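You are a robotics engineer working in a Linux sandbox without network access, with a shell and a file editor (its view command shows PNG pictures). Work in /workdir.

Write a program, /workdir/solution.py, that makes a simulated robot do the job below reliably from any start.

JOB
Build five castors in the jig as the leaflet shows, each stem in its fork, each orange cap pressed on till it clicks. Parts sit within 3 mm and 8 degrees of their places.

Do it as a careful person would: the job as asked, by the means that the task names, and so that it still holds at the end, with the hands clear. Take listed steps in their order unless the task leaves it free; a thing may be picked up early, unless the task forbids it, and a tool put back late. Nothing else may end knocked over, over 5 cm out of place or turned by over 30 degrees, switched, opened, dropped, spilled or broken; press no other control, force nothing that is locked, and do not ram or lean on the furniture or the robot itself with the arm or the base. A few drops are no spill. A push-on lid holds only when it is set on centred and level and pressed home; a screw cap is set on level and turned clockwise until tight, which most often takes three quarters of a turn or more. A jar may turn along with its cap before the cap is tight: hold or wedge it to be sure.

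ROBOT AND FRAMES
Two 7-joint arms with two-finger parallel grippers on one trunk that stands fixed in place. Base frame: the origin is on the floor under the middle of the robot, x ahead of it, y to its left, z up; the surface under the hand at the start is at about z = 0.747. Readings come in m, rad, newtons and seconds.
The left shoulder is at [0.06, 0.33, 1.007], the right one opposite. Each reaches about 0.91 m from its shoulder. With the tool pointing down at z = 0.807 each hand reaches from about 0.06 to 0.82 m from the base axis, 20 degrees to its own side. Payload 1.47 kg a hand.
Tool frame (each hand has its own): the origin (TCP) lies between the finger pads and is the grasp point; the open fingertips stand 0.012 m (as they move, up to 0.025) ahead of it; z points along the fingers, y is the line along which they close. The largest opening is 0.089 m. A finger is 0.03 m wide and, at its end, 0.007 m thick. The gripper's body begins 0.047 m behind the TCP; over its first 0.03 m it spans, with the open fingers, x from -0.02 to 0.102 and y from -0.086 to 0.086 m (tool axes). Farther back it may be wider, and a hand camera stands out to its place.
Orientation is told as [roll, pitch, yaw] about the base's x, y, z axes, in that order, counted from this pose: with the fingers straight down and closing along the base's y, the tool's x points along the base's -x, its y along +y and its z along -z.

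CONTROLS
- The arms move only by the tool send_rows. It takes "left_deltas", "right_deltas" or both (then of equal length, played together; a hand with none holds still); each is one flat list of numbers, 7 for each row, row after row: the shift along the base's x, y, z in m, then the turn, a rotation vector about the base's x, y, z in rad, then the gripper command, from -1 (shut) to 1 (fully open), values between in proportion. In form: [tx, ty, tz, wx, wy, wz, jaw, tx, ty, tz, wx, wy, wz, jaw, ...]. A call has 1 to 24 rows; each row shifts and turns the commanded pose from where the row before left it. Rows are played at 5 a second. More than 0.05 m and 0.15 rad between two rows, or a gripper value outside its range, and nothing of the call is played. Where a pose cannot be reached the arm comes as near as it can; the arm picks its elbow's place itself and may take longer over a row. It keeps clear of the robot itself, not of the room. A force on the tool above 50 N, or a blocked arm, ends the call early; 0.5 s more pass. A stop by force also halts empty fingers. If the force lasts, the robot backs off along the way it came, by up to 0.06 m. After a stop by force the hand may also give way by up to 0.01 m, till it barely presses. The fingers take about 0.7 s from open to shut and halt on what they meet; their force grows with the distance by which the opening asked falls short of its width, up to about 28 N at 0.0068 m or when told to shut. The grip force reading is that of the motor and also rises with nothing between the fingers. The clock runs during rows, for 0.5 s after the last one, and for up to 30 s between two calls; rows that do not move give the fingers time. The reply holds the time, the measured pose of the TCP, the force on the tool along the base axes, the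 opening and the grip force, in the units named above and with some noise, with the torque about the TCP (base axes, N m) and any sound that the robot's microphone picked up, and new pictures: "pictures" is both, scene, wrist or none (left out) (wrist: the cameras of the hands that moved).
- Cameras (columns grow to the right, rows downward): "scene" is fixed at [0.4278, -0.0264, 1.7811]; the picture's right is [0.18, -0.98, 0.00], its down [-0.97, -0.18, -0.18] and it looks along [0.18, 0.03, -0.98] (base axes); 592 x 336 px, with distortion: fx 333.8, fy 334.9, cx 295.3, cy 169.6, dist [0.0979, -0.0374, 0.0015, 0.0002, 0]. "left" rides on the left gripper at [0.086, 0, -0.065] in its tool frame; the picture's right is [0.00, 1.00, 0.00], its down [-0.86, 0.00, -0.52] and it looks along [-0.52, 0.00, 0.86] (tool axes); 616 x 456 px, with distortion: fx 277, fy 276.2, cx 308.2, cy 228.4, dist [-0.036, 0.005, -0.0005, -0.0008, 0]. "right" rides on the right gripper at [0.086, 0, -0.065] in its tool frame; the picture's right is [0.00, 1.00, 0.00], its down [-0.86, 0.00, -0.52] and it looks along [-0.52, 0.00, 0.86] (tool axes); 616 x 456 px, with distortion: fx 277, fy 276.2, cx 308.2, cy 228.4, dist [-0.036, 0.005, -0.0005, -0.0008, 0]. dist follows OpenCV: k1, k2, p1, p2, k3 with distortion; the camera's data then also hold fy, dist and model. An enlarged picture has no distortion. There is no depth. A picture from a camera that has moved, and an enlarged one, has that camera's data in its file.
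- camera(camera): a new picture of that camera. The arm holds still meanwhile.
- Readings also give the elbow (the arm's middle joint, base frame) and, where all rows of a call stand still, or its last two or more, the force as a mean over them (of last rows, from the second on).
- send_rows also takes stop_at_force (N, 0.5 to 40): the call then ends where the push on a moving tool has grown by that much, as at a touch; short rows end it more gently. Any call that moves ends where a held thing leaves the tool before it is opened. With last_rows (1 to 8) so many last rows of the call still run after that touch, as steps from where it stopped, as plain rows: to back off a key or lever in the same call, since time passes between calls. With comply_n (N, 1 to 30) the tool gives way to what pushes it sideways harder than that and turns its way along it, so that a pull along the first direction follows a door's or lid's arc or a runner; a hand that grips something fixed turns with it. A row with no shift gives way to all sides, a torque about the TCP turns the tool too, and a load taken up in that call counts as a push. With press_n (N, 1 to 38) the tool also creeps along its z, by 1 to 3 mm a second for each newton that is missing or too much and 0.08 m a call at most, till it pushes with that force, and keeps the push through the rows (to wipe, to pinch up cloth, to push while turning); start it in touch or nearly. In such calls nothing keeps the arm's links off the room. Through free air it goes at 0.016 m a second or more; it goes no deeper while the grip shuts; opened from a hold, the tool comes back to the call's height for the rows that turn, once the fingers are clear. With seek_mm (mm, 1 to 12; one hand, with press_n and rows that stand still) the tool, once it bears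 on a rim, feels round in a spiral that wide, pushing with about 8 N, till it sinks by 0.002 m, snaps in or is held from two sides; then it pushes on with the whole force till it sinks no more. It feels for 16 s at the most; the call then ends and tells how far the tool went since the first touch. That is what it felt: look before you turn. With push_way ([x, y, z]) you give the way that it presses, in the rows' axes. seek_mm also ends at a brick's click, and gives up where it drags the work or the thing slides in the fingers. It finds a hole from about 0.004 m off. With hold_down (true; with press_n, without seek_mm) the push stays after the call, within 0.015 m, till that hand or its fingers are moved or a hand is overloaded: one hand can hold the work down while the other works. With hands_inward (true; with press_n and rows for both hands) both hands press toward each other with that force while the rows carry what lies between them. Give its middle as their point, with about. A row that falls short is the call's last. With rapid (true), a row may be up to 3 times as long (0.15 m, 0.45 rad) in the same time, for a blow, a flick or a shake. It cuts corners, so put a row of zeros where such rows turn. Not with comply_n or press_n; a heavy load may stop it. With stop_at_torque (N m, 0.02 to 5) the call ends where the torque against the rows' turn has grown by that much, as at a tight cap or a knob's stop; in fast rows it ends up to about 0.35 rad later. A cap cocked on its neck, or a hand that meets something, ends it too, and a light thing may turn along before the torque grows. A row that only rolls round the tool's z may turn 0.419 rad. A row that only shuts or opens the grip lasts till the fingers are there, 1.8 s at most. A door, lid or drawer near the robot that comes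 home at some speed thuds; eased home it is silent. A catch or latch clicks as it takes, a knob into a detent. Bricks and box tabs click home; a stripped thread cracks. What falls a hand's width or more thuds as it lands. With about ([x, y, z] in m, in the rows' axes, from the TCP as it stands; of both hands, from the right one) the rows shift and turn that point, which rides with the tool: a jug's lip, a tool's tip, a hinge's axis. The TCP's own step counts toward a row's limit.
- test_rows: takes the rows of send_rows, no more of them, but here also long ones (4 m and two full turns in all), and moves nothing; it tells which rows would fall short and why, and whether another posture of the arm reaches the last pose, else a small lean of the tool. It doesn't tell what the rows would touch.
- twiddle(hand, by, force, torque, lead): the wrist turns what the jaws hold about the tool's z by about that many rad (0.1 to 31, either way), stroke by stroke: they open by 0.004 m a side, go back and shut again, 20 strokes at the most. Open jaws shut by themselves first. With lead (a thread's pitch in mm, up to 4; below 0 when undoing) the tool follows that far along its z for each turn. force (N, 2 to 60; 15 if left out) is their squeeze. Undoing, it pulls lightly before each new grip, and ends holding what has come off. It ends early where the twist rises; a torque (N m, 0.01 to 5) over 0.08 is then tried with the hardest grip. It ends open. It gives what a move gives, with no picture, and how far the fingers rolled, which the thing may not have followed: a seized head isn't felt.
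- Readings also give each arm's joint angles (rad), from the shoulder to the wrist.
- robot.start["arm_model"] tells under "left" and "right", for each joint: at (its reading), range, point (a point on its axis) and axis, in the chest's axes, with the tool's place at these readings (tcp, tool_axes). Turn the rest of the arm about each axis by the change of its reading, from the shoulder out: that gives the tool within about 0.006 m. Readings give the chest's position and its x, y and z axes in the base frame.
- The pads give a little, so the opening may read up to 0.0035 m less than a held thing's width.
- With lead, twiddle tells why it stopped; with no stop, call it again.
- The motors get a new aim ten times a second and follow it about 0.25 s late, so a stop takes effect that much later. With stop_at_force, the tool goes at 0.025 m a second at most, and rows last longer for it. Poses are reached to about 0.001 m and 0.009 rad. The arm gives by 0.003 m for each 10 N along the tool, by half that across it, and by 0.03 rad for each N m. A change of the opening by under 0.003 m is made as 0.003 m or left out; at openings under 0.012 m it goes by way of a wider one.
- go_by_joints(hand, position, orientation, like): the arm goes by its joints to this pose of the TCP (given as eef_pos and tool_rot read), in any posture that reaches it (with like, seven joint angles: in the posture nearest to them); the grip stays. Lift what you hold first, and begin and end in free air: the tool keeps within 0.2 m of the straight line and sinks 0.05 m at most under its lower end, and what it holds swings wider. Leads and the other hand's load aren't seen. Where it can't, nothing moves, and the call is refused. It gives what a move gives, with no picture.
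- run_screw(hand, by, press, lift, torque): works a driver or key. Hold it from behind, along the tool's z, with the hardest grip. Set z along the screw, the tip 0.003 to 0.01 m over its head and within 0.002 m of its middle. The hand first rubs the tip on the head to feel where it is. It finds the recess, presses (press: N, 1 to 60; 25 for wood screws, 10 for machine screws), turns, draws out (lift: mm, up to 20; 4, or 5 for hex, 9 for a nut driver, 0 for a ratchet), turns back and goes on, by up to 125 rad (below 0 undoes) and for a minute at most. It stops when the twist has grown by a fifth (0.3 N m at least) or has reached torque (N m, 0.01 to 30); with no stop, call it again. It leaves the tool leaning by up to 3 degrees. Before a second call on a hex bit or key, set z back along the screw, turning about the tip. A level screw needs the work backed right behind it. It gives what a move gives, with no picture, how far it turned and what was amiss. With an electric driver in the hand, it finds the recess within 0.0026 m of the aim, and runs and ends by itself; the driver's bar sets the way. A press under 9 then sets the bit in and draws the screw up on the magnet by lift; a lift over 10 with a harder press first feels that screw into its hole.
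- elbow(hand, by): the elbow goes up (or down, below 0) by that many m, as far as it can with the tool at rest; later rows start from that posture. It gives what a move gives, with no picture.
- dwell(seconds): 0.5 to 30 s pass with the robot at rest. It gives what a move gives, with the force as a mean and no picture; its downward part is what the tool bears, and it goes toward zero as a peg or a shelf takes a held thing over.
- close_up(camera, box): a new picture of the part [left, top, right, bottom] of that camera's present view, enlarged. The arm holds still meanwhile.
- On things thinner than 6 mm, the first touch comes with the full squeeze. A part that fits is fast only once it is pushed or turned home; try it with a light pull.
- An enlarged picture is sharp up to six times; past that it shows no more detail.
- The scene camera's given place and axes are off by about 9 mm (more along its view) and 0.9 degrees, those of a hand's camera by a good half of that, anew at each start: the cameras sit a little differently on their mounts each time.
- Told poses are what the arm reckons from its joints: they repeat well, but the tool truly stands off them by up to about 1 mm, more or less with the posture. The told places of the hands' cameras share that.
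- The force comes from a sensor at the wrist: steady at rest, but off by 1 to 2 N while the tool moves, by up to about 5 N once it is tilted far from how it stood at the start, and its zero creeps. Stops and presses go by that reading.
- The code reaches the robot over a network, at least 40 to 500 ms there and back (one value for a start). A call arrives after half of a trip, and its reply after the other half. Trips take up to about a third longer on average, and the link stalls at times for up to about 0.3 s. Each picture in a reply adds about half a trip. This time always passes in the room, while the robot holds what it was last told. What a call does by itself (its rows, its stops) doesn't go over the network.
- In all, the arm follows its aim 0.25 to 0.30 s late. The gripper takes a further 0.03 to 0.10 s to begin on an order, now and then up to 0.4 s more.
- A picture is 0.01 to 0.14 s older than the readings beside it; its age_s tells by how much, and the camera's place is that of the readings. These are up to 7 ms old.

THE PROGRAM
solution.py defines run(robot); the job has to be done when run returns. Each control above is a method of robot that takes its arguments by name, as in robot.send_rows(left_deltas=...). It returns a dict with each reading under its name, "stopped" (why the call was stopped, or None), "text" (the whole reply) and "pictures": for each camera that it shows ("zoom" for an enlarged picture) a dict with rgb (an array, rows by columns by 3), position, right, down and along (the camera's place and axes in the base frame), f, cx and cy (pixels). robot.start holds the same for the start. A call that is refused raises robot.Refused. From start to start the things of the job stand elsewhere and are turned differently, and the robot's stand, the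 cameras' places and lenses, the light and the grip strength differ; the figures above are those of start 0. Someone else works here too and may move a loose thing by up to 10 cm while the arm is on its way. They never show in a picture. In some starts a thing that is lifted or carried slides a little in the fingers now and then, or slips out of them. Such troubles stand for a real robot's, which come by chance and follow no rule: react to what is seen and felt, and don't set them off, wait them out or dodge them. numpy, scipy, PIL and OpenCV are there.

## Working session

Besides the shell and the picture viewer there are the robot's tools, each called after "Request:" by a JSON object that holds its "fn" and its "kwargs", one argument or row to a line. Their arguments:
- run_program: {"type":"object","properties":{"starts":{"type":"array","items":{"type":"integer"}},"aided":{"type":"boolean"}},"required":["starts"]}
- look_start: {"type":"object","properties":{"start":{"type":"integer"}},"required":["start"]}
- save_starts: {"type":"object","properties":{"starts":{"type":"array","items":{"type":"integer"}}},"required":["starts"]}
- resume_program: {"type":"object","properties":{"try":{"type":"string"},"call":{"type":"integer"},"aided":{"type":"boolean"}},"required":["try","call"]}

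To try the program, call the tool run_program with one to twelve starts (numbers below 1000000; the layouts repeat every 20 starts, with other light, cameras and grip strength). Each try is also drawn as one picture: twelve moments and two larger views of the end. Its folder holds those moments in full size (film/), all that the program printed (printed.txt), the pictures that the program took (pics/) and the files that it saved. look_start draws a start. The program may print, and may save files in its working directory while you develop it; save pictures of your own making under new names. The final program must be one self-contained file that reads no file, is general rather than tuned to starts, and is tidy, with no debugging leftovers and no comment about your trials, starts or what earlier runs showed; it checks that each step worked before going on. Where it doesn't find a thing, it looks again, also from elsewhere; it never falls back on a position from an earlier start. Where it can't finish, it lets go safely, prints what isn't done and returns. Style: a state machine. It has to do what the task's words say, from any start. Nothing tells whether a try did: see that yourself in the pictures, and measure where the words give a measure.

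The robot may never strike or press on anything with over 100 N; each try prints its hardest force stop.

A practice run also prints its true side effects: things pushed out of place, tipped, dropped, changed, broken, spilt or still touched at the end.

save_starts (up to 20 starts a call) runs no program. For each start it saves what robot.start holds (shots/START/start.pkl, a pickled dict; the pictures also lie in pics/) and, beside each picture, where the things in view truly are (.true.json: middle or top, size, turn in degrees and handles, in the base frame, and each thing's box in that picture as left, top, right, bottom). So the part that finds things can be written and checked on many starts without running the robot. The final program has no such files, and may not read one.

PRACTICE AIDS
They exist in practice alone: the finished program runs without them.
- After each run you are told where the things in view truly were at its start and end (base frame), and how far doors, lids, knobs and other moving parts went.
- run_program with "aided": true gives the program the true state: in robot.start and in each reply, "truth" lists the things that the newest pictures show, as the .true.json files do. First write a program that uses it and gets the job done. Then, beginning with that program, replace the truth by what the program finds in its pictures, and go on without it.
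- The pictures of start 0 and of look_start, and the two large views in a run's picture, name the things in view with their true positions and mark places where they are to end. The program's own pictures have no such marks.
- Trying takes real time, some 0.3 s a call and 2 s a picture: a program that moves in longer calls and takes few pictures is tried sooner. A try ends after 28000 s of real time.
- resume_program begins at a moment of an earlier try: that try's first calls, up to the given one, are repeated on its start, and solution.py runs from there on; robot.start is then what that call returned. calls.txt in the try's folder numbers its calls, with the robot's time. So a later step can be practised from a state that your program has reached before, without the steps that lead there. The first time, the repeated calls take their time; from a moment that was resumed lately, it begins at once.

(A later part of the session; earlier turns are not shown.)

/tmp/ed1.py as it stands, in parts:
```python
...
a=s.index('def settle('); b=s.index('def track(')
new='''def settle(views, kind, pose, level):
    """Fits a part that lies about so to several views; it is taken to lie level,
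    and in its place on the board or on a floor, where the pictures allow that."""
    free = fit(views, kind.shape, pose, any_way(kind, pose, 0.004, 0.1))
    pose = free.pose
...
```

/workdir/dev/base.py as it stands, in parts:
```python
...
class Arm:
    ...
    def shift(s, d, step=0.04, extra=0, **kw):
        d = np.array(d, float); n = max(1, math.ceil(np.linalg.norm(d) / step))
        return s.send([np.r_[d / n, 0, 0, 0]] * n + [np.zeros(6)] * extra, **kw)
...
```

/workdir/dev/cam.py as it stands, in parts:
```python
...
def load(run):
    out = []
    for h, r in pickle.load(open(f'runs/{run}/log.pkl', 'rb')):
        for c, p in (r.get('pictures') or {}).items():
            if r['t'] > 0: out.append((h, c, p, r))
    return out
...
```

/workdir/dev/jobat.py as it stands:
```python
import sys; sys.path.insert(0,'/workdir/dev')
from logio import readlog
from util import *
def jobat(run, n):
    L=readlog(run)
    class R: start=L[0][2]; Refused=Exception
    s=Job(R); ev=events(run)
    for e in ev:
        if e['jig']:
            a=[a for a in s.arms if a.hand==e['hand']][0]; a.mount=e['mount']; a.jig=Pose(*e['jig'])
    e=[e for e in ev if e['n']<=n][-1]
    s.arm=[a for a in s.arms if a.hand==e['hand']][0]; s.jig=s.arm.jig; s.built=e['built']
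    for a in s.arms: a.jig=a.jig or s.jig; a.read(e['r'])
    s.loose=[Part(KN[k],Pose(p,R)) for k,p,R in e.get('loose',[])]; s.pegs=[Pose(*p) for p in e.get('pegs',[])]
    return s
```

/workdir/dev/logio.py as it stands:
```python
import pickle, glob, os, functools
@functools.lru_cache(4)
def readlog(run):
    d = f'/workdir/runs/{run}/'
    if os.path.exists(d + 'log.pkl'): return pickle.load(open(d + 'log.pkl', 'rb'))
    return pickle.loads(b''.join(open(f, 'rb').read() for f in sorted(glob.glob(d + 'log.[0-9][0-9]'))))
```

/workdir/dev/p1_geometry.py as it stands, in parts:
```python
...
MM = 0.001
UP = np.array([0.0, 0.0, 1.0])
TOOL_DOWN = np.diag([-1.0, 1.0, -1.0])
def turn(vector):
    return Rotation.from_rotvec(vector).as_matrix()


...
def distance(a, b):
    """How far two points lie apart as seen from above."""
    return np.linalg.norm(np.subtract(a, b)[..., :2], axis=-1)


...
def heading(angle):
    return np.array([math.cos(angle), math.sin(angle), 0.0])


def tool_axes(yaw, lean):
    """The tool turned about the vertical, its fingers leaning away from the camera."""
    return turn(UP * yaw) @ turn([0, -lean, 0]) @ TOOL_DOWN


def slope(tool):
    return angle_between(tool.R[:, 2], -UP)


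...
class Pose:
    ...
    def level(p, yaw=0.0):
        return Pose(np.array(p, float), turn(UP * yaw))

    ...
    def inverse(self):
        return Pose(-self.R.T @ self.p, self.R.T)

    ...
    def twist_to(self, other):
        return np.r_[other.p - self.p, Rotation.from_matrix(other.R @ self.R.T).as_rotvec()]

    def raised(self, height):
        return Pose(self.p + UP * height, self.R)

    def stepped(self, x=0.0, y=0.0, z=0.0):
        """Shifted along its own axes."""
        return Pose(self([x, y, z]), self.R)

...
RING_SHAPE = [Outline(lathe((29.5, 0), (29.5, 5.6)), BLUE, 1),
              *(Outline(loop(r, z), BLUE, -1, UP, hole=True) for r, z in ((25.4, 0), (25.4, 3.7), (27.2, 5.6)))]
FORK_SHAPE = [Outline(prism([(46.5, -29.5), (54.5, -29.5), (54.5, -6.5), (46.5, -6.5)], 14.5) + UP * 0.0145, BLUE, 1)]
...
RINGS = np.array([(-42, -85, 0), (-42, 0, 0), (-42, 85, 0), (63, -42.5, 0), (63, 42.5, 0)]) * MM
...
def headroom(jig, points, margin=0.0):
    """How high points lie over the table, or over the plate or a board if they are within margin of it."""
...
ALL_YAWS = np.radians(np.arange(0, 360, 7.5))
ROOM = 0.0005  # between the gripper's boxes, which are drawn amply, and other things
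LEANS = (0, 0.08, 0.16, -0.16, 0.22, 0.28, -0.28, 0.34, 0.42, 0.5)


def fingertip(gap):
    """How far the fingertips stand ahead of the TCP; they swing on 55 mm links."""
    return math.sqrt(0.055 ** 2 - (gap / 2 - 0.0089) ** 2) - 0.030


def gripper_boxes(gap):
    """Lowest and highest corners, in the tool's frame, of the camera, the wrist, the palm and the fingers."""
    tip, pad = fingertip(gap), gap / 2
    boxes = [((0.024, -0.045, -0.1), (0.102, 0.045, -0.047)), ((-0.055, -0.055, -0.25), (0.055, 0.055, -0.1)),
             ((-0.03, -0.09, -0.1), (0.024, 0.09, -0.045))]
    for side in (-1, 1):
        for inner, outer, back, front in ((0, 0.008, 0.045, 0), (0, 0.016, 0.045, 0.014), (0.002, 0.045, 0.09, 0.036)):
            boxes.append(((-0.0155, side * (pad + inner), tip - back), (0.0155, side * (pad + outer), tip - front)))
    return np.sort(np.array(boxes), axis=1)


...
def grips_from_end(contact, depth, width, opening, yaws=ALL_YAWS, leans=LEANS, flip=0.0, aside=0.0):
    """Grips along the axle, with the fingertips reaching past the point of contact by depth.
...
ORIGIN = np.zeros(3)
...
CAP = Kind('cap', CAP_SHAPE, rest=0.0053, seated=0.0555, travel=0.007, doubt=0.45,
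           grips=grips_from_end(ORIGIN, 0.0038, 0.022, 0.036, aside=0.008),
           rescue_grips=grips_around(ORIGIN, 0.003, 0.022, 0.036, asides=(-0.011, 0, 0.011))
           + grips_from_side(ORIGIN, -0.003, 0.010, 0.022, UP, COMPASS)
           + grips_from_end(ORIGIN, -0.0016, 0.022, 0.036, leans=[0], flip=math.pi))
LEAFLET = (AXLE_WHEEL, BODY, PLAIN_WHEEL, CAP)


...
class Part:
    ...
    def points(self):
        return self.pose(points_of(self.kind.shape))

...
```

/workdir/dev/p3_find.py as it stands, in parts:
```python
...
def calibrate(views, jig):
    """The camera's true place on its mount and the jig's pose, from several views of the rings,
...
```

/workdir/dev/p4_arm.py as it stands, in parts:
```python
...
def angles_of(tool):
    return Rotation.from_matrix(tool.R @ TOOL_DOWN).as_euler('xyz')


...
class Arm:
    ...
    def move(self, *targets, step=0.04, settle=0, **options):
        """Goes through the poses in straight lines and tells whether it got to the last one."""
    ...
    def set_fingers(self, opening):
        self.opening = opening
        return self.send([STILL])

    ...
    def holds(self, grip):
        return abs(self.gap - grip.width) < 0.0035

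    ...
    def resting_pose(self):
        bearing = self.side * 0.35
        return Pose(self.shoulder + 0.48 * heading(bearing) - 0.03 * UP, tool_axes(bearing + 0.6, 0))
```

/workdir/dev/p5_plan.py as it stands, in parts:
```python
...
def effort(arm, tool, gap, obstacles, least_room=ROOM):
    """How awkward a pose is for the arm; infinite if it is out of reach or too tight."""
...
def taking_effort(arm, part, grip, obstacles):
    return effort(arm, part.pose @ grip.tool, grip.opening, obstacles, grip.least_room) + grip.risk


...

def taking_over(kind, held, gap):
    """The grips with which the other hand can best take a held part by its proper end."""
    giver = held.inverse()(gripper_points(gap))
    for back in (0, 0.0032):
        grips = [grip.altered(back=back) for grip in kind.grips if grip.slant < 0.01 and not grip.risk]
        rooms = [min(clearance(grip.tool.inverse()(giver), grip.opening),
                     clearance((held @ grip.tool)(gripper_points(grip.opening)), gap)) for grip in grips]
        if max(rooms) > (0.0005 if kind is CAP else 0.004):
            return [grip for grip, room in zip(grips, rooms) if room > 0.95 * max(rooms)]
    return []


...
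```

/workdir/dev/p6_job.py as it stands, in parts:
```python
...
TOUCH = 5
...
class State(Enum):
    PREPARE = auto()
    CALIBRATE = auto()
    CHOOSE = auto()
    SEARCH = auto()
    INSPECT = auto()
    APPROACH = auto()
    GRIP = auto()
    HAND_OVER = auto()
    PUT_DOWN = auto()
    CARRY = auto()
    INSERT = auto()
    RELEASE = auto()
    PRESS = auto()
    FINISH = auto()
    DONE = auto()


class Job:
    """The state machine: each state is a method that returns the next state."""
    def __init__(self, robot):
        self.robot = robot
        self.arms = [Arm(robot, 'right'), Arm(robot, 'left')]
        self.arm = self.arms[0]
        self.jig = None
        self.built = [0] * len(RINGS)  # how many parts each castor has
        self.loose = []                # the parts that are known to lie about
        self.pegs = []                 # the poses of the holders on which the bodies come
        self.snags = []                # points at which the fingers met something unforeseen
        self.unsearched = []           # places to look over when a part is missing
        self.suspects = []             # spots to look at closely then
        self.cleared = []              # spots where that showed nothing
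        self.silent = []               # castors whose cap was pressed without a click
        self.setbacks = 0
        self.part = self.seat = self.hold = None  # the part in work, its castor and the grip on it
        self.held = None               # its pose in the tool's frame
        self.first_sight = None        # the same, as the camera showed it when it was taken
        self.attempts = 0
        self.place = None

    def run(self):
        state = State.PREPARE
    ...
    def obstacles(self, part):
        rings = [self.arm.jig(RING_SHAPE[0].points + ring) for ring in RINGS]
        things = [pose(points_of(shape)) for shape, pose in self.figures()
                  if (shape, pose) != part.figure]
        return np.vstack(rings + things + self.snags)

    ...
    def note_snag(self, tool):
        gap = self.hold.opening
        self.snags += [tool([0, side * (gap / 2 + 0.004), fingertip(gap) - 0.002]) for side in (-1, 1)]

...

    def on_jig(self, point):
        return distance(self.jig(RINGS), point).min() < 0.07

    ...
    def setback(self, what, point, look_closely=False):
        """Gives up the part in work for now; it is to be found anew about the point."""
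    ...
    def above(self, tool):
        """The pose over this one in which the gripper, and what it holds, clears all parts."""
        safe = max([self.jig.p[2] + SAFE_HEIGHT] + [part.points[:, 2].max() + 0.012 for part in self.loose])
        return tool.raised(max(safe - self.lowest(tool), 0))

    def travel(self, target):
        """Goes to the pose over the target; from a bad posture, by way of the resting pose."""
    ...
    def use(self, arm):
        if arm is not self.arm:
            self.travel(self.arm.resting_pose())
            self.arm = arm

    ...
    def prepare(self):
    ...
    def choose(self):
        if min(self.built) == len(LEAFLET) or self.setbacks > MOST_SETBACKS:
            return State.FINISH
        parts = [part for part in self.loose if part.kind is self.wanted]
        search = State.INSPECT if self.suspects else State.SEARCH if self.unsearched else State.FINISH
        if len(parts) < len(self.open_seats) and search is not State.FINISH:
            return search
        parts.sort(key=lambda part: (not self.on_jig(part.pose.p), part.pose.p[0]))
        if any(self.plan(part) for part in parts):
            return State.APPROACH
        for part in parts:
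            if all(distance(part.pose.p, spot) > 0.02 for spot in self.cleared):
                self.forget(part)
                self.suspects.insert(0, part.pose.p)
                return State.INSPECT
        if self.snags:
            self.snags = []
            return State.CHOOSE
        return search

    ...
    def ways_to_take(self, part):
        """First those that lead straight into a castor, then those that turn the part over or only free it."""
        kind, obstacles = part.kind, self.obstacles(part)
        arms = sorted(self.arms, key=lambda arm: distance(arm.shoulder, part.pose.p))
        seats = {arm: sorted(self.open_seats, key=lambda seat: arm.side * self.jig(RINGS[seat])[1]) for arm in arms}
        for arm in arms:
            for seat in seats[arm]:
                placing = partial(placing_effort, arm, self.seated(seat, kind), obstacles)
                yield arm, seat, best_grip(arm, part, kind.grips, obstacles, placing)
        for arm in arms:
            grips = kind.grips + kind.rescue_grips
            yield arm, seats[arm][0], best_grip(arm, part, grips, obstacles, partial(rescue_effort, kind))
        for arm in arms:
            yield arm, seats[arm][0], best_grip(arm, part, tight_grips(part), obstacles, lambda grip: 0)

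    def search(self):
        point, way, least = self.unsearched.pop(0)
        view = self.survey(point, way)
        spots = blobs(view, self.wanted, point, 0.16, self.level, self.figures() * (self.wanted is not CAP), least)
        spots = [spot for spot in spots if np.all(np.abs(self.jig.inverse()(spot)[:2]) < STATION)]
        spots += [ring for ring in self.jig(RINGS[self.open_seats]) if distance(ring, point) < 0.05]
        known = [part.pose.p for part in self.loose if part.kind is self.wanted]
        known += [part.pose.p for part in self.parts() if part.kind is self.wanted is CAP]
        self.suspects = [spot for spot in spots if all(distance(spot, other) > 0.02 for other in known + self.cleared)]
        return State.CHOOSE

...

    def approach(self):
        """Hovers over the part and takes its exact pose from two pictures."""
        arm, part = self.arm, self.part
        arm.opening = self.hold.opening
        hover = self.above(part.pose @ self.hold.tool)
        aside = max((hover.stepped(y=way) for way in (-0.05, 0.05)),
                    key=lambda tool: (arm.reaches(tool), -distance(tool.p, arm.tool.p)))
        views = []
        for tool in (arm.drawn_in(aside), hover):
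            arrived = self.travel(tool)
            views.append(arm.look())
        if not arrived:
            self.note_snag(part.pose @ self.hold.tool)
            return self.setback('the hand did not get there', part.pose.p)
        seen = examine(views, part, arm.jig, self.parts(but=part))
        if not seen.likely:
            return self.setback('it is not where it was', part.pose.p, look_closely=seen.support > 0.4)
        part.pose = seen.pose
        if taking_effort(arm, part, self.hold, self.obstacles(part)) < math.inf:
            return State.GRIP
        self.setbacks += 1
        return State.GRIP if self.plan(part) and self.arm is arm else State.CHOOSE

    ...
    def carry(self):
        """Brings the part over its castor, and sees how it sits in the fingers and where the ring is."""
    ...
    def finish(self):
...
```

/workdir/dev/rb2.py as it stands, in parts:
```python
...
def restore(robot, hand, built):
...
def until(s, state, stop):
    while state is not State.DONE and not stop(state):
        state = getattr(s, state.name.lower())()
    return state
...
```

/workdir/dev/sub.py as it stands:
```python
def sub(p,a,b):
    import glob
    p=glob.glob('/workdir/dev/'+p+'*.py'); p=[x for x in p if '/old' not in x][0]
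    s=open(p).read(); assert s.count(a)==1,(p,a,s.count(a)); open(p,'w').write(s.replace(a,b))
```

View /tmp/a.png

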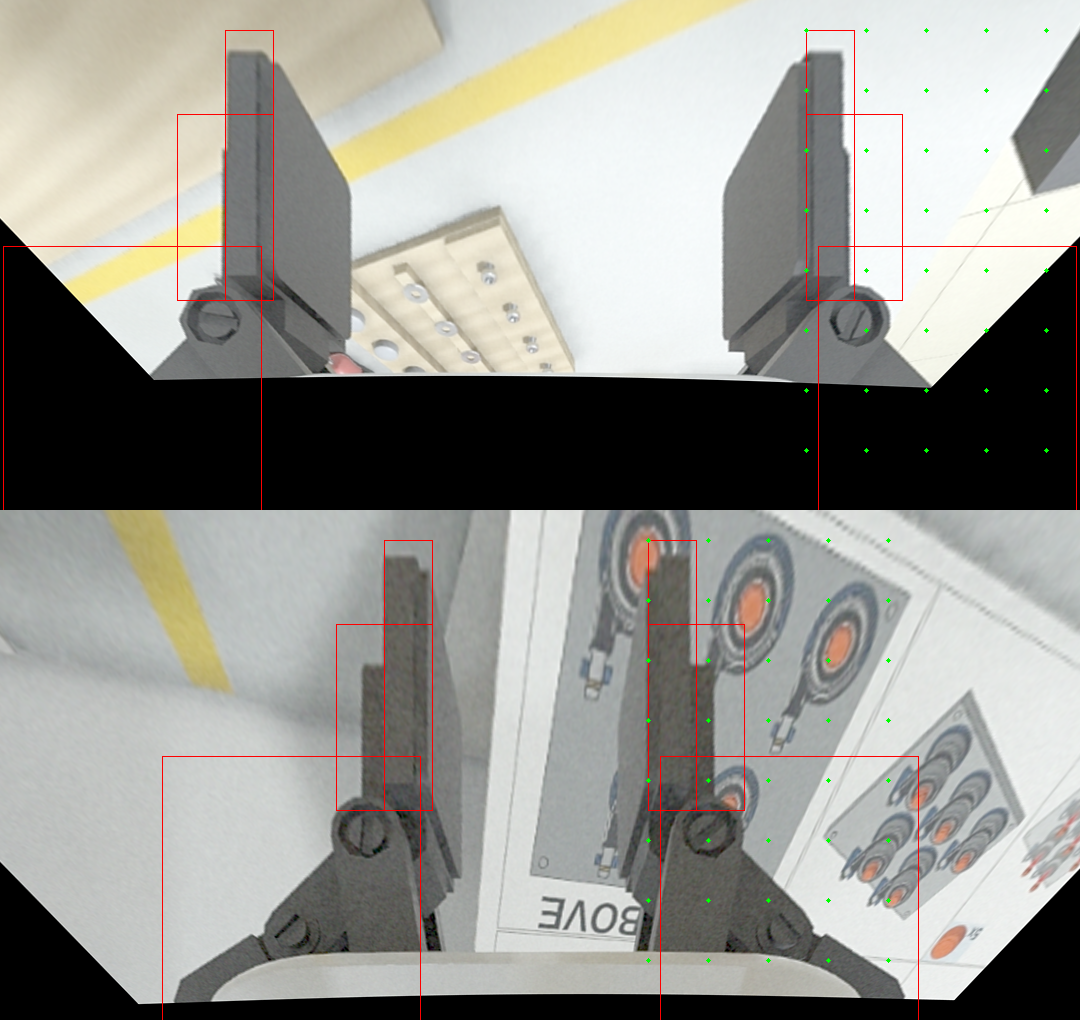

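```bash
cd /workdir/dev; cat > t59.py <<'E'
"""where on the built jig can a flat cap be taken?"""
from jobat import *
things=[(K.shape,Pose.level(r+UP*K.seated)) for r in RINGS for K in LEAFLET]+[(S,Pose.level(r)) for r in RINGS for S in (FORK_SHAPE,RING_SHAPE)]
H=np.zeros((600,600),np.float32)
for shape,pose in things:
    for o in shape:
        if o.face is None:
            P=pose(o.points)*1e3; m=np.zeros_like(H); cv2.fillConvexPoly(m,cv2.convexHull(np.round(P[:,1::-1]+300).astype(np.int32)),float(P[:,2].max())); H=np.maximum(H,m)
prof={'hull':([0,58,75,90],[7.5,33,45,45]),'fine':([0,13,14,44,60,75,90],[7.5,7.5,15,16,33,45,45])}[sys.argv[1]]
def surf(gap):
    out=[]
    for h in [0,7,14,20,26,32,38,44,50,56,62,68,75]:
        u=np.interp(h,*prof)
        for sd in(-1,1):
            out+=[(x,sd*(gap/2+u),h) for x in np.linspace(-15.5,15.5,6)]+[(x,sd*(gap/2+v),h) for x in(-15.5,15.5) for v in np.arange(0,u,7)]
    P=np.array(out)*MM; P[:,2]=fingertip(gap*MM)-P[:,2]; return P
S=surf(29); rnd=np.random.default_rng(0)
def family(n,lean,side,aside=0.010):
    out=[]
    for _ in range(n):
        R=turn(UP*rnd.uniform(0,6.28))@turn([rnd.uniform(-side,side),0,0])@turn([0,rnd.uniform(-lean,lean),0])@TOOL_DOWN
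        t=Pose(UP*0.0101,R).stepped(x=rnd.uniform(-aside,aside),z=rnd.uniform(0.003,0.005)-fingertip(0.022)); P=t(S)*1e3
        if P[:,2].min()>0: out.append(P)
    return np.array(out,np.float32)
F=[('.',family(500,0,0)),('l',family(1500,0.5,0)),('s',family(2500,0.5,0.3)),('S',family(2500,0.6,0.55))]
free=ndimage.distance_transform_edt(H==0)>10.5
for y in range(-110,31,5):
    line=''
    for x in range(-60,125,3):
        if not free[x+300,y+300]: line+='#' if H[x+300,y+300] else ' '; continue
        for c,P in F:
            if (H[(P[...,0]+x+300.5).astype(int),(P[...,1]+y+300.5).astype(int)]<P[...,2]).all(1).any(): break
        else: c='X'
        line+=c
    print('%4d'%y,line)
E
export OMP_NUM_THREADS=1; python3 t59.py hull > /tmp/h.txt & python3 t59.py fine > /tmp/f.txt; wait; paste /tmp/h.txt /tmp/f.txt
```

```text
-110  ###################  ###      ...............................	-110  ###################  ###      ...............................
-105 ###########################    ...............................	-105 ###########################    ...............................
-100 ###########################    ...............................	-100 ###########################    ...............................
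 -95 ####################  ###      ...............................	 -95 ####################  ###      ...............................
 -90 ################             .................................	 -90 ################             .................................
 -85 #################          ...................................	 -85 #################          ...................................
 -80 ################    XXX.............           ........       	 -80 ################    XXX.............           ........       
 -75 ################    X.............                            	 -75 ################    X.............                            
 -70 ###############    .............     #########           ###  	 -70 ###############    .............     #########           ###  
 -65 ##############    s...........     ###########################	 -65 ##############    ............     ###########################
 -60  ###########     XS...........   #############################	 -60  ###########     .............   #############################
 -55                XXXXX.........    #############################	 -55                XXX.s.........    #############################
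 -50              XXXXXXXXs..llsX    ####################     ###  	 -50              XXXXX.X........    ####################     ###  
 -45 XX..XX.......XXXXXXXXXXXllXX    ###################           	 -45 XX..XX.......XXXXXXX...lllXX    ###################           
 -40 XXXXX   ......XXXXXXX     XX    ###################           	 -40 X.XXX   .......XXX...     XX    ###################           
 -35                                 ###################    XXX....	 -35                                 ###################    XXX....
 -30       #               ###       ###################   XX......	 -30       #               ###       ###################   XX......
 -25  ###################  ###        #################    ........	 -25  ###################  ###        #################    ........
 -20 ###########################        #############     .........	 -20 ###########################        #############     .........
 -15 ###########################    X     #########     sXs........	 -15 ###########################    X     #########     s..........
 -10 ####################  ###      XXX               XXXXSs.......	 -10 ####################  ###      XXX               X.X..........
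  -5 ################             XXXXXXX           llXXXXXX.......	  -5 ################             sXXXXX.           llXXXl.l.......
   0 #################          s.....XXXX............X.XXXsl......	   0 #################          ........Xl............X.XX.l.......
   5 ################    XXX......ssssXXX           ...XXXXs       	   5 ################    XXX...........XX           ...XXX..       
  10 ################    X.............                            	  10 ################    X.............                            
  15 ###############    X............     #########           ###  	  15 ###############    .............     #########           ###  
  20 ##############    s...........     ###########################	  20 ##############    ............     ###########################
  25  ###########     XS...........   #############################	  25  ###########     .............   #############################
  30       #        XXXXX.........    #############################	  30       #        XXX.s.........    #############################
```

```bash
cd /workdir/dev; cat xb.sh e10.py trace.py; cat > e12.py <<'E'
def run(robot):
    s = Job(robot); s.prepare(); s.calibrate(); a = s.arm
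    face = a.jig(RINGS[3] + np.array([0.0505, -0.0295, 0.029]))
    a.opening = gap = 0.029
    R = tool_axes(a.jig.yaw + math.pi, 0)
    def T(u, h): return Pose(face + [0, -(gap / 2 + u), fingertip(gap) - h], R)
    s.travel(T(0.024, 0.005))
    for h in (5, 10, 13, 17, 22, 27):
        a.move(T(0.024, h * MM), step=0.01, stop_at_force=5)
        a.move(T(0.0, h * MM), step=0.001, stop_at_force=3)
        print(h, a.stopped, (face[1] - a.tool.p[1] - a.gap / 2) * 1e3, a.gap)
        a.move(T(0.024, h * MM), step=0.01)
    s.travel(a.resting_pose())
E
sh xb.sh e12.py
```

```text
cd /workdir
(cat dev/p[0-9]_*.py dev/trace.py; echo "$2"; cat dev/$1 dev/harness.py) > solution.py
python3 -c "exec(open('solution.py').read())"
def run(robot):
    s = Job(robot); rnd = seeded(robot)
    drops = set(rnd.choice(20, DROPS, replace=False).tolist()); print('drops at', drops)
    carry = s.carry
    def dropping():
        k = sum(s.built)
        if k in drops and s.arm.holds(s.hold):
            drops.discard(k); sabotage(s, s.jig(RINGS[s.seat]), rnd, 0.15)
        return carry()
    s.carry = dropping
    s.run(); print('END t%d' % PROXY.log[-1][2].get('t', 0), s.built, s.setbacks)
_T = {'z': []}
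def _keep(name):
    f = globals()[name]
    def g(*a, **k):
        _T[name] = f(*a, **k); return _T[name]
    globals()[name] = g
for _n in ('examine', 'locate', 'settle', 'track'): _keep(_n)
_send = Arm.send
def _tsend(arm, rows, **o):
    out = _send(arm, rows, **o); _T['z'].append((o, arm.tool.p[2])); return out
Arm.send = _tsend
def _wrapstate(name):
    f = getattr(Job, name)
    def g(s):
        _T['z'] = []; _T['held'] = s.held; _T['part'] = s.part; _T['built'] = list(s.built)
        out = f(s); n = len(PROXY.log) - 1
        try:
            PROXY.log[-1][2].setdefault('notes', []).append((name, out.name, dict(kind=s.part and s.part.kind.name, seat=s.seat, hand=s.arm.hand, built=list(s.built),
                pose=s.part and (s.part.pose.p, s.part.pose.R), held=s.held and (s.held.p, s.held.R), mount=s.arm.mount, jig=s.arm.jig and (s.arm.jig.p, s.arm.jig.R),
                loose=[(p.kind.name, p.pose.p, p.pose.R) for p in s.loose], pegs=[(p.p, p.R) for p in s.pegs], cleared=list(s.cleared),
                wanted=min(s.built) < 4 and s.wanted.name, hold=s.hold and (s.hold.tool.p, s.hold.tool.R, s.hold.width, s.hold.opening))))
            _say(s, name, out, n)
        except Exception as e: print('trace', name, repr(e))
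        return out
    setattr(Job, name, g)
_line = []
def _odd():
    for e in PROXY.log[::-1]:
        if e[2].get('truth'): return ' '.join('%s%s t%d' % (t['name'][:7], np.round(np.array(t['centre']) * 1e3).astype(int), t['tilt']) for t in e[2]['truth'] if t['tilt'] > 3)
def _pp(p): return '%s%s t%d s%.2f' % (p.kind.name[0], np.round(p.pose.p * 1e3).astype(int), np.degrees(p.pose.tilt), p.support)
def _count(s): return ''.join(str(sum(p.kind is k for p in s.loose)) for k in LEAFLET)
def _say(s, name, out, n):
    if name == 'calibrate' and out is State.CHOOSE:
        print('jig', *[(a.hand[0], np.round(a.jig.p * 1e3, 1).tolist()) for a in s.arms], _count(s))
    if name == 'search': print('  search #%d' % n, _count(s), *[np.round(p[:2] * 1e3).astype(int) for p in s.suspects])
    if name == 'inspect': print('  inspect #%d' % n, np.round(s.cleared[-1][:2] * 1e3).astype(int), _pp(max(_T['locate'], key=lambda p: p.support)) if _T['locate'] else '-', '|', _odd(), s.built if s.built != _T['built'] else '')
    if name == 'approach':
        _line[:] = ['#%d %s%s%d' % (n, s.arm.hand[0].upper(), s.part.kind.name[0], s.seat)] + ['l%.2f' % s.hold.slant] * (s.hold.slant > 0.01) + ['w%d' % (s.hold.width * 1e3)] * (s.hold not in s.part.kind.grips) + ['r%.1f' % s.hold.risk] * bool(s.hold.risk) + ['s%.2f' % _T['examine'].support]
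        if s.part.pose.tilt > 0.01 or abs(s.part.pose.p[2] - s.level - s.part.kind.rest) > 1e-4: _line.append('t%d z%.1f' % (np.degrees(s.part.pose.tilt), 1e3 * (s.part.pose.p[2] - s.level - s.part.kind.rest)))
        if out is not State.GRIP: print('  ', *_line, out.name)
    if name == 'grip' and out is State.CHOOSE: print('  ', *_line, 'grip failed #%d' % n)
    if name == 'hand_over': print('  ', *_line, 'hand over #%d' % n, out.name)
    if name == 'carry' and out is State.INSERT and s.held is not _T['held']:
        _line.append('sl%.2f %s' % (s.first_sight.support, np.round(_T['held'].twist_to(s.held) * 1e3).astype(int)))
    if name == 'insert':
        zs = [(o, z) for o, z in _T['z'] if o]; k = max(i for i, (o, z) in enumerate(zs) if 'stop_at_force' in o)
        _line.append('sh' + '>'.join('%.1f' % ((z - s.place.p[2]) * 1e3) for o, z in zs[k:]))
        if out is not State.RELEASE: print('  ', *_line, out.name, '#%d' % n)
    if name == 'press': print(*_line, 'F%d %s' % (_T['z'][-1][0].get('stop_at_force', 0), s.arm.clicked))
    if name == 'release':
        _line.append('click' if s.part.kind is CAP and s.arm.clicked else 'v%.2f' % _T['settle'].support)
        if out is not State.PRESS: print(*_line)
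for _s in State:
    if hasattr(Job, _s.name.lower()): _wrapstate(_s.name.lower())
def sabotage(s, target, rnd, tilt=0.35):
    arm = s.arm
    share = rnd.uniform(0.1, 1)
    there = Pose(arm.tool.p + share * (target - arm.tool.p) * [1, 1, 0], turn(heading(rnd.uniform(0, 6.28)) * rnd.uniform(0, tilt)) @ arm.tool.R)
    there = s.above(arm.drawn_in(there)); arm.move(s.above(arm.tool), there)
    arm.opening = s.hold.opening + 0.012; step = (target - arm.tool.p) * [1, 1, 0]; step *= 0.015 / (np.linalg.norm(step) + 1e-6)
    arm.send([np.r_[step, 0, 0, 0]] * 2 + [STILL] * 2); arm.set_fingers(0)
    print('DROP', s.part.kind.name, '#%d' % (len(PROXY.log) - 1), np.round(arm.tool.p * 1e3).astype(int))
def seeded(robot): return np.random.default_rng(int(np.asarray(robot.start['pictures']['scene']['rgb']).sum()) % 100000)
```

Request:
{"fn": "run_program", "kwargs": {
  "starts": [60],
  "aided": true
}}

```text
start 60: the program ran to its end; ended at 108 s after 40 calls; force stops 0; side effects: none; picture: runs/029_start60/film.png
truly, at the start (base frame, m): axle wheel middle [0.5, 0.17, 0.777], turned -88.0 degrees; castor body middle [0.496, -0.218, 0.767], turned -180.0 degrees; plain wheel middle [0.501, 0.245, 0.756], turned -96.0 degrees; axle wheel middle [0.58, 0.159, 0.777], turned -102.0 degrees; castor body middle [0.576, -0.218, 0.767], turned -180.0 degrees; plain wheel middle [0.575, 0.243, 0.756], turned -90.0 degrees; axle wheel middle [0.66, 0.175, 0.777], turned -88.0 degrees; castor body middle [0.656, -0.218, 0.767], turned -180.0 degrees; plain wheel middle [0.654, 0.246, 0.756], turned -93.0 degrees; axle wheel middle [0.735, 0.163, 0.777], turned -90.0 degrees; castor body middle [0.736, -0.218, 0.767], turned -180.0 degrees;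 plain wheel middle [0.727, 0.248, 0.756], turned -84.0 degrees; axle wheel middle [0.815, 0.163, 0.777], turned -90.0 degrees; castor body middle [0.816, -0.218, 0.767], turned -180.0 degrees; plain wheel middle [0.802, 0.243, 0.756], turned -91.0 degrees; axle cap middle [0.515, -0.302, 0.753], turned -94.0 degrees
truly, at the end (base frame, m): axle wheel middle [0.5, 0.17, 0.777], turned -88.0 degrees; castor body middle [0.496, -0.218, 0.767], turned -180.0 degrees; plain wheel middle [0.501, 0.245, 0.756], turned -96.0 degrees; axle wheel middle [0.58, 0.159, 0.777], turned -102.0 degrees; castor body middle [0.576, -0.218, 0.767], turned -180.0 degrees; plain wheel middle [0.575, 0.243, 0.756], turned -90.0 degrees; axle wheel middle [0.66, 0.175, 0.777], turned -88.0 degrees; castor body middle [0.656, -0.218, 0.767], turned -180.0 degrees; plain wheel middle [0.654, 0.246, 0.756], turned -93.0 degrees; axle wheel middle [0.735, 0.163, 0.777], turned -90.0 degrees; castor body middle [0.736, -0.218, 0.767], turned -180.0 degrees; plain wheel middle [0.727, 0.248, 0.756], turned -84.0 degrees; axle wheel middle [0.815, 0.163, 0.777], turned -90.0 degrees; castor body middle [0.816, -0.218, 0.767], turned -180.0 degrees; plain wheel middle [0.802, 0.243, 0.756], turned -91.0 degrees; axle cap middle [0.515, -0.302, 0.753], turned -94.0 degrees
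```

```bash
cd /workdir; cat runs/029_start60/out.txt | cut -c1-200
```

```text
5 stopped in row 22 (right hand): the force on the tool changed by as much as was asked; the commanded pose now lies on the row's line, as far along as the tool got 5.78028416302615 0.0289
10 stopped in row 16 (right hand): the force on the tool changed by as much as was asked; the commanded pose now lies on the row's line, as far along as the tool got 13.88028416302615 0.0283
13 stopped in row 14 (right hand): the force on the tool changed by as much as was asked; the commanded pose now lies on the row's line, as far along as the tool got 14.180284163026155 0.0289
17 stopped in row 14 (right hand): the force on the tool changed by as much as was asked; the commanded pose now lies on the row's line, as far along as the tool got 13.980284163026163 0.0289
22 stopped in row 14 (right hand): the force on the tool changed by as much as was asked; the commanded pose now lies on the row's line, as far along as the tool got 13.88028416302616 0.0289
27 stopped in row 14 (right hand): the force on the tool changed by as much as was asked; the commanded pose now lies on the row's line, as far along as the tool got 14.080284163026151 0.0289
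```

```bash
cd /workdir; python3 - <<'E'
import glob,json,cv2,numpy as np
rows=[]
for run in ('028_start76','028_start80'):
    fs=sorted(glob.glob(f'runs/{run}/pics/*.png'))
    z=[i for i,f in enumerate(fs) if 'zoom' in f]
    k=int(np.argmax(np.diff(z))); sel=fs[z[k]+3:z[k+1]]
    print([f.split('/')[-1] for f in sel])
    sel=[sel[1],sel[2],sel[-1]]
    rows.append(np.hstack([cv2.resize(cv2.imread(f),(462,342),interpolation=cv2.INTER_AREA) for f in sel]))
cv2.imwrite('/tmp/a.png',np.vstack(rows))
E
```

```text
['308_left.png', '310_left.png', '319_left.png', '321_left.png', '324_left.png', '326_left.png', '330_left.png', '332_left.png']
['404_right.png', '406_right.png', '415_right.png', '417_right.png', '420_right.png', '422_right.png', '426_right.png', '428_right.png']
```

View /tmp/a.png

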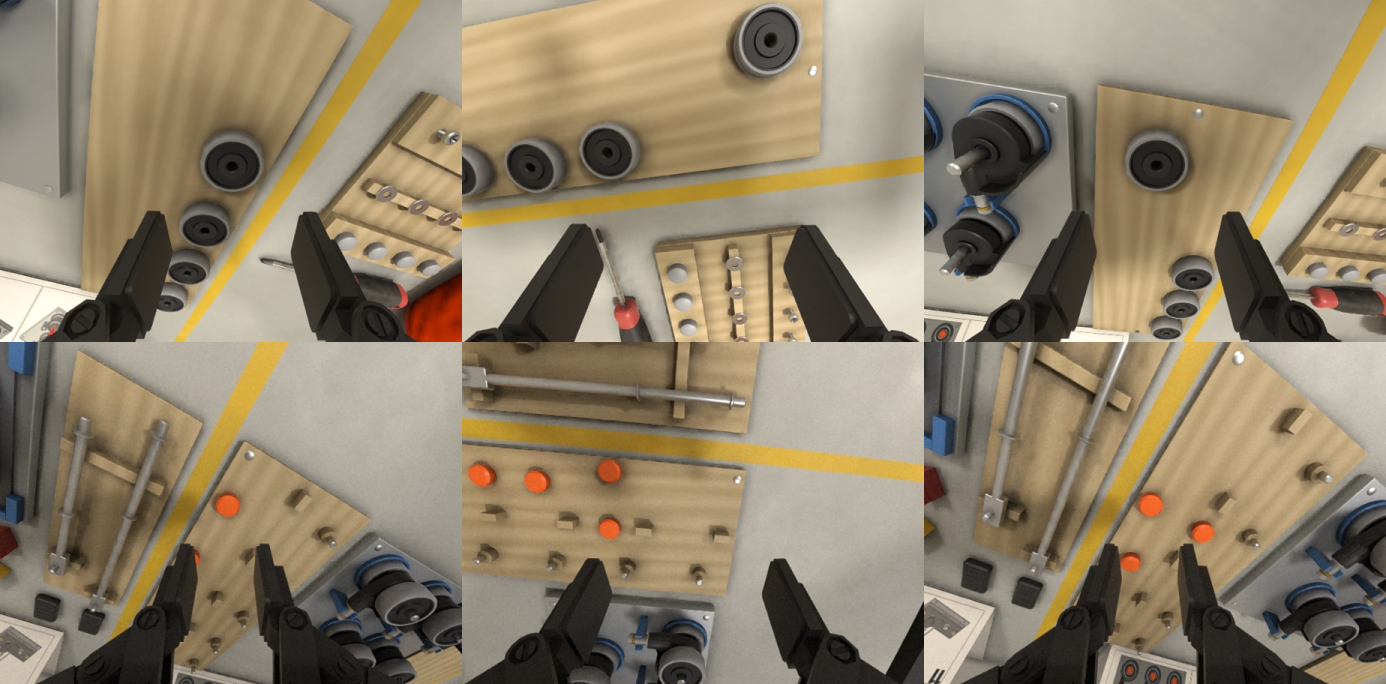

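```bash
cd /workdir/dev; PYTHONPATH=. python3 - <<'E'
from sub import sub
sub('p1_', '''    for side in (-1, 1):
        for inner, outer, back, front in ((0, 0.008, 0.045, 0), (0, 0.016, 0.045, 0.014), (0.002, 0.045, 0.09, 0.036)):
            boxes.append(((-0.0155, side * (pad + inner), tip - back), (0.0155, side * (pad + outer), tip - front)))
''', '''    boxes += [((-half, side * (pad + inner), tip - back), (half, side * (pad + outer), tip - front))
              for side in (-1, 1) for half, inner, outer, back, front in FINGER]
''')
sub('p1_', '''LEANS = (0, 0.08, 0.16, -0.16, 0.22, 0.28, -0.28, 0.34, 0.42, 0.5)
''', '''LEANS = (0, 0.08, 0.16, -0.16, 0.22, 0.28, -0.28, 0.34, 0.42, 0.5)
# A finger's pad, rib, joint and link: half width, span outward from the pad's face, span back from the tip.
FINGER = np.array([(15.5, 0, 8, 45, 0), (10, 0, 16, 45, 8), (15.5, 2, 24, 90, 39), (15.5, 2, 48, 90, 50)]) * MM
''')
sub('p1_', '''           + grips_from_end(ORIGIN, -0.0016, 0.022, 0.036, leans=[0], flip=math.pi))
''', '''           + grips_from_end(ORIGIN, -0.0016, 0.022, 0.036, leans=[0], flip=math.pi)
           + grips_from_end(ORIGIN, 0.003, 0.022, 0.036, flip=math.pi, aside=0.008))
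''')
sub('p5_', '''def taking_over(kind, held, gap):''', '''def slides(jig, part, way, obstacles):
    """Whether a part can slide this way without meeting a thing or a step."""
    path = np.linspace(0, way, 12)[:, None]
    low = obstacles[obstacles[:, 2] < part.points[:, 2].max()]
    room = distance(low, part.pose.p + path).min(1, initial=distance(part.points, part.pose.p).max())
    return room.min() > room[0] - 0.002 and np.ptp(headroom(jig, part.points + path, -0.002).min(1)) < 0.002


def ways_into_the_open(arm, part, obstacles):
    """The shifts that bring a part to where it can be gripped, the best first."""
    grips, options = (part.kind.grips + part.kind.rescue_grips)[::5], []
    for length in (0.012, 0.02, 0.03, 0.05, 0.1):
        for way in (length * heading(yaw) for yaw in ALL_YAWS[::3]):
            if slides(arm.jig, part, way, obstacles):
                moved = Part(part.kind, part.pose.moved(shift(way, 1)))
                options.append((min(taking_effort(arm, moved, grip, obstacles) for grip in grips) + 3 * length, way))
    return [way for cost, way in sorted(options, key=lambda option: option[0]) if cost < math.inf]


def best_drag(arm, part, obstacles):
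    """The poses between which the shut fingertips, bearing on a part's top, draw it into the open."""
    top = np.r_[part.pose.p[:2], part.points[:, 2].max()]
    tools = [touch.tool for touch in grips_from_end(top, 0, 0, 0, aside=0.013)
             if effort(arm, touch.tool, 0, obstacles) < math.inf]
    for way in ways_into_the_open(arm, part, obstacles) if tools else []:
        paths = [[tool.moved(shift(way, share)) for share in np.linspace(0, 1, 4)] for tool in tools]
        costs = [sum(effort(arm, tool, 0, obstacles) for tool in path) for path in paths]
        if min(costs) < math.inf:
            return paths[np.argmin(costs)]
    return None


def taking_over(kind, held, gap):''')
sub('p6_', '''    APPROACH = auto()
''', '''    DRAG = auto()
    APPROACH = auto()
''')
sub('p6_', '''        self.place = None

''', '''        self.place = None              # the pose of the tool that sets it in
        self.path = None               # the poses of the tool that draw it into the open

''')
sub('p6_', '''        if self.snags:
            self.snags = []
''', '''        if any(self.plan_drag(part) for part in parts):
            return State.DRAG
        if self.snags:
            self.snags = []
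''')
sub('p6_', '''    def search(self):
''', '''    def plan_drag(self, part):
        """Settles on an arm and a path to draw the part to where it can be gripped, if there are any."""
        for arm in self.arms_near(part):
            self.part, self.path = part, best_drag(arm, part, self.obstacles(part))
            if self.path:
                self.use(arm)
                return True
        return False

    def search(self):
''')
sub('p6_', '''        kind, obstacles = part.kind, self.obstacles(part)
        arms = sorted(self.arms, key=lambda arm: distance(arm.shoulder, part.pose.p))
''', '''        kind, obstacles, arms = part.kind, self.obstacles(part), self.arms_near(part)
''')
sub('p6_', '''    def on_jig(self, point):
''', '''    def arms_near(self, part):
        return sorted(self.arms, key=lambda arm: distance(arm.shoulder, part.pose.p))

    def on_jig(self, point):
''')
sub('p6_', '''        gap = self.hold.opening
        self.snags''', '''        gap = self.arm.opening
        self.snags''')
sub('p6_', '''    def approach(self):
''', '''    def drag(self):
        """Sets the shut fingertips lightly on the part and draws it into the open."""
        arm, start, end = self.arm, self.path[0], self.path[-1]
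        arm.set_fingers(0)
        if self.travel(start):
            arm.move(start.raised(0.01), step=0.005, stop_at_force=TOUCH)
            arm.move(start.raised(-0.012), step=0.002, stop_at_force=3)
        if not -0.008 < arm.tool.p[2] - start.p[2] < 0.003:
            self.note_snag(arm.tool)
            return self.setback('the fingertips did not meet it', self.part.pose.p, look_closely=True)
        way = start.twist_to(end)
        arm.move(arm.tool.moved(way), step=0.002, press_n=4, push_way=[0, 0, -1])
        self.snags = []
        return self.setback('drawn into the open, to be taken there', self.part.pose.p + way[:3], look_closely=True)

    def approach(self):
''')
E
cat > t60.py <<'E'
from jobat import *
s=jobat('027_start70',545); print([(p.kind.name,p.pose.p) for p in s.loose], s.built)
def test(s,p):
    t=time.time()
    print([(arm.hand,g and (round(g.slant,2),round(g.risk,2))) for arm,seat,g in s.ways_to_take(p)][-4:], time.time()-t)
    for a in s.arms:
        t=time.time(); P=best_drag(a,p,s.obstacles(p)); print(a.hand,P and (a.jig.inverse()(P[0].p),P[-1].p-P[0].p,slope(P[0]),angles_of(P[0])),time.time()-t)
test(s,[p for p in s.loose if s.on_jig(p.pose.p)][0])
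c=pickle.load(open('/tmp/c84.pkl','rb')); s.loose=[Part(CAP,Pose(c[0],c[1]))]
for a,m in zip(s.arms,c[2]): a.jig=Pose(*m[1:])
test(s,s.loose[0])
E
OMP_NUM_THREADS=1 python3 t60.py
```

```text
[('cap', array([ 0.7501, -0.2974,  0.7533])), ('cap', array([ 0.6933, -0.3009,  0.7533])), ('cap', array([ 0.5657, -0.0595,  0.7568]))] [3, 3, 4, 3, 4]
[('right', None), ('left', None), ('right', (3.14, 0.77)), ('left', (3.14, 0.77))] 190.89039731025696
right (array([ 0.0201, -0.0451,  0.037 ]), array([-0.0077, -0.0185,  0.    ]), 0.2800000000000002, array([0.    , 0.28  , 1.8326])) 55.59890365600586
left (array([ 0.0197, -0.0459,  0.0368]), array([-0.0077, -0.0185,  0.    ]), 0.2800000000000002, array([0.    , 0.28  , 1.8326])) 44.51374006271362
[('left', None), ('right', None), ('left', (2.64, 0.37)), ('right', None)] 2.3411388397216797
right None 0.028742313385009766
left (array([0.2713, 0.134 , 0.0256]), array([-0.0462, -0.0191,  0.    ]), 0.41999999999999976, array([-0.    , -0.42  ,  0.2618])) 1.4624536037445068
```

```bash
cd /workdir/dev; PYTHONPATH=. python3 - <<'E'
from sub import sub
sub('p5_', '''    low, high = gripper_boxes(gap).transpose(1, 0, 2)
    beyond = np.maximum(low - points[:, None], points[:, None] - high)
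    return (np.linalg.norm(np.maximum(beyond, 0), axis=-1) + np.minimum(beyond.max(-1), 0)).min(initial=1.0)
''', '''    columns, least = np.ascontiguousarray(points.T), 1.0
    for low, high in gripper_boxes(gap)[..., None]:
        beyond = np.maximum(low - columns, columns - high)
        least = (np.linalg.norm(np.maximum(beyond, 0), axis=0) + np.minimum(beyond.max(0), 0)).min(initial=least)
    return least
''')
E
OMP_NUM_THREADS=1 python3 -m cProfile -s tottime t60.py | head -24 | cut -c1-150
```

```text
[('cap', array([ 0.7501, -0.2974,  0.7533])), ('cap', array([ 0.6933, -0.3009,  0.7533])), ('cap', array([ 0.5657, -0.0595,  0.7568]))] [3, 3, 4, 3, 4
[('right', None), ('left', None), ('right', (3.14, 0.77)), ('left', (3.14, 0.77))] 34.21245861053467
right (array([ 0.0201, -0.0451,  0.037 ]), array([-0.0077, -0.0185,  0.    ]), 0.2800000000000002, array([0.    , 0.28  , 1.8326])) 12.800503730773926
left (array([ 0.0197, -0.0459,  0.0368]), array([-0.0077, -0.0185,  0.    ]), 0.2800000000000002, array([0.    , 0.28  , 1.8326])) 10.262989282608032
[('left', None), ('right', None), ('left', (2.64, 0.37)), ('right', None)] 3.3373358249664307
right None 0.036364078521728516
left (array([0.2713, 0.134 , 0.0256]), array([-0.0462, -0.0191,  0.    ]), 0.41999999999999976, array([-0.    , -0.42  ,  0.2618])) 1.5684058666229248
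         11844457 function calls (11826186 primitive calls) in 65.061 seconds

   Ordered by: internal time

   ncalls  tottime  percall  cumtime  percall filename:lineno(function)
    16171   13.792    0.001   27.087    0.002 p5_plan.py:11(clearance)
  1045525   10.300    0.000   10.300    0.000 {method 'reduce' of 'numpy.ufunc' objects}
   194539    7.062    0.000   12.087    0.000 _linalg.py:2623(norm)
   360734    5.136    0.000    5.288    0.000 p1_geometry.py:63(__call__)
    19701    3.621    0.000    6.305    0.000 p1_geometry.py:164(headroom)
    41999    3.066    0.000    8.213    0.000 p4_arm.py:12(angles_of)
   109460    2.954    0.000   56.597    0.001 p5_plan.py:20(effort)
    41999    1.455    0.000    2.727    0.000 numeric.py:2373(isclose)
    82892    1.352    0.000    3.205    0.000 p1_geometry.py:281(bites)
    16658    1.278    0.000    5.008    0.000 p1_geometry.py:32(distance)
    16174    0.752    0.000    1.461    0.000 p1_geometry.py:200(gripper_boxes)
   122286    0.532    0.000    0.532    0.000 _methods.py:98(_clip)
```

```bash
cd /workdir/dev; cat short.sh sum.sh; cat > e13.py <<'E'
if NOTIGHT: tight_grips = lambda part: []
def run(robot):
    s = restore(robot); spots = list(SPOTS); done = set(); carry, drag = s.carry, s.drag
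    def dropping():
        k, arm = sum(s.built), s.arm
        if k not in done and spots and arm.holds(s.hold):
            done.add(k); p = arm.jig(np.r_[spots.pop(0), 0] * MM)
            for z in np.arange(0.002, 0.12, 0.004):
                c, tool = min(((effort(arm, t, s.hold.opening, s.obstacles(s.part)), t) for lean in (0, .3, -.3) for y in ALL_YAWS[::2] for t in [Pose(p + UP * z, turn(UP * y) @ turn([0, lean, 0])) @ s.held.inverse()]), key=lambda q: q[0])
                if c < math.inf: break
            s.travel(tool); arm.move(tool, step=0.005, stop_at_force=3); arm.set_fingers(s.hold.opening); arm.move(s.above(arm.tool)); arm.set_fingers(0)
            print('DROP', s.part.kind.name, '#%d' % (len(PROXY.log) - 1), np.round(p * 1e3).astype(int), z)
        return carry()
    def dragging():
        print('DRAG #%d' % (len(PROXY.log) - 1), np.round(s.part.pose.p * 1e3, 1), 't%.2f' % s.part.pose.tilt, np.round((s.path[-1].p - s.path[0].p) * 1e3, 1), 'lean %.2f' % slope(s.path[0]))
        out = drag(); print('   end off', np.round((s.arm.tool.p - s.path[-1].p) * 1e3, 1), s.arm.stopped, PROXY.log[-1][2][s.arm.hand + '_force']); return out
    s.carry, s.drag = dropping, dragging
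    until(s, State.CHOOSE, lambda st: (not spots and sum(s.built) not in done) or s.setbacks > 24)
    s.finish(); print('END', s.built, s.setbacks)
E
grep -n -E "^#[0-9]+ [LR][pc]" ../runs/026_start61/out.txt; python3 - <<'E'
from logio import readlog
for n,(a,b,r) in enumerate(readlog('026_start61')):
    for s,nx,note in r.get('notes',[]):
        if s=='release' and len(set(note['built']))==1: print(n,note['built'])
E
```

```text
# short.sh run-folder [lines]: the log without the lines of parts that went in plainly
grep -v "^#[0-9]* [LR][a-z][0-9] \(l[0-9.]* \)\?s[0-9.]* \(sl[0-9.]* \[[-0-9 ]*\] \)\?sh[-0-9.>]* \(v[0-9.]*\|click\)\( F[0-9]* True\)\?$" /workdir/runs/$1/out.txt | grep -v "went since the first touch\|search #[0-9]* [0-9]*$" | sed 's/; the commanded pose is now the measured one//; s/approached as far as the arm can: //' | cut -c1-150 | head -${2:-40}
cd /workdir
for d in runs/$1_start*; do r=$(basename $d); echo "== $r clicks $(grep -c 'click$\| True$' $d/out.txt)"; sh dev/short.sh $r 400 | tail -n +2 | sed 's/ | None *$//' | grep -v "the held thing left" | head -${2:-22}; done
12:#253 Lp0 s0.97 sh20.8>12.1>2.4 v0.94
13:#274 Lp3 s0.90 sh-0.1 v0.98
15:#293 Lp1 s0.90 sh21.8>16.1>6.0>-0.8 v0.96
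16:#318 Lp4 s0.94 sh22.0>12.4>3.3 v0.97
18:#339 Lp2 l0.22 s0.90 sh21.5>12.5>3.5>-0.1 v0.91
19:#362 Rc2 s0.74 sh1.4 v1.00 F30 True
20:#387 Rc4 s0.70 sl0.93 [  0   0  -1   0 -21   0] sh1.9 v1.00 F30 True
21:#412 Rc1 s0.86 sl0.89 [ 1 -1 -1  0 19  0] sh6.4>6.3>2.0 v1.00 F20 True
22:#438 Rc3 l0.08 s0.86 sl0.97 [ 1 -1  0  0 10  0] sh5.3>5.3>1.5 v0.96 F30 True
24:#465 Rc0 l0.28 s0.85 sh5.6>5.5>5.5>1.4 v1.00 F30 True
147 [1, 1, 1, 1, 1]
248 [2, 2, 2, 2, 2]
357 [3, 3, 3, 3, 3]
378 [3, 3, 3, 3, 3]
```

```bash
cd /workdir/dev; python3 rb3.py 026_start61 357 e13.py 'NOTIGHT = True; SPOTS = [(-8, -47), (42, -4), (92, -3), (-6, 39), (270, 134)]'
```

```text
(357, 'release', 'CHOOSE') [3, 3, 3, 3, 3] plain wheel left
```

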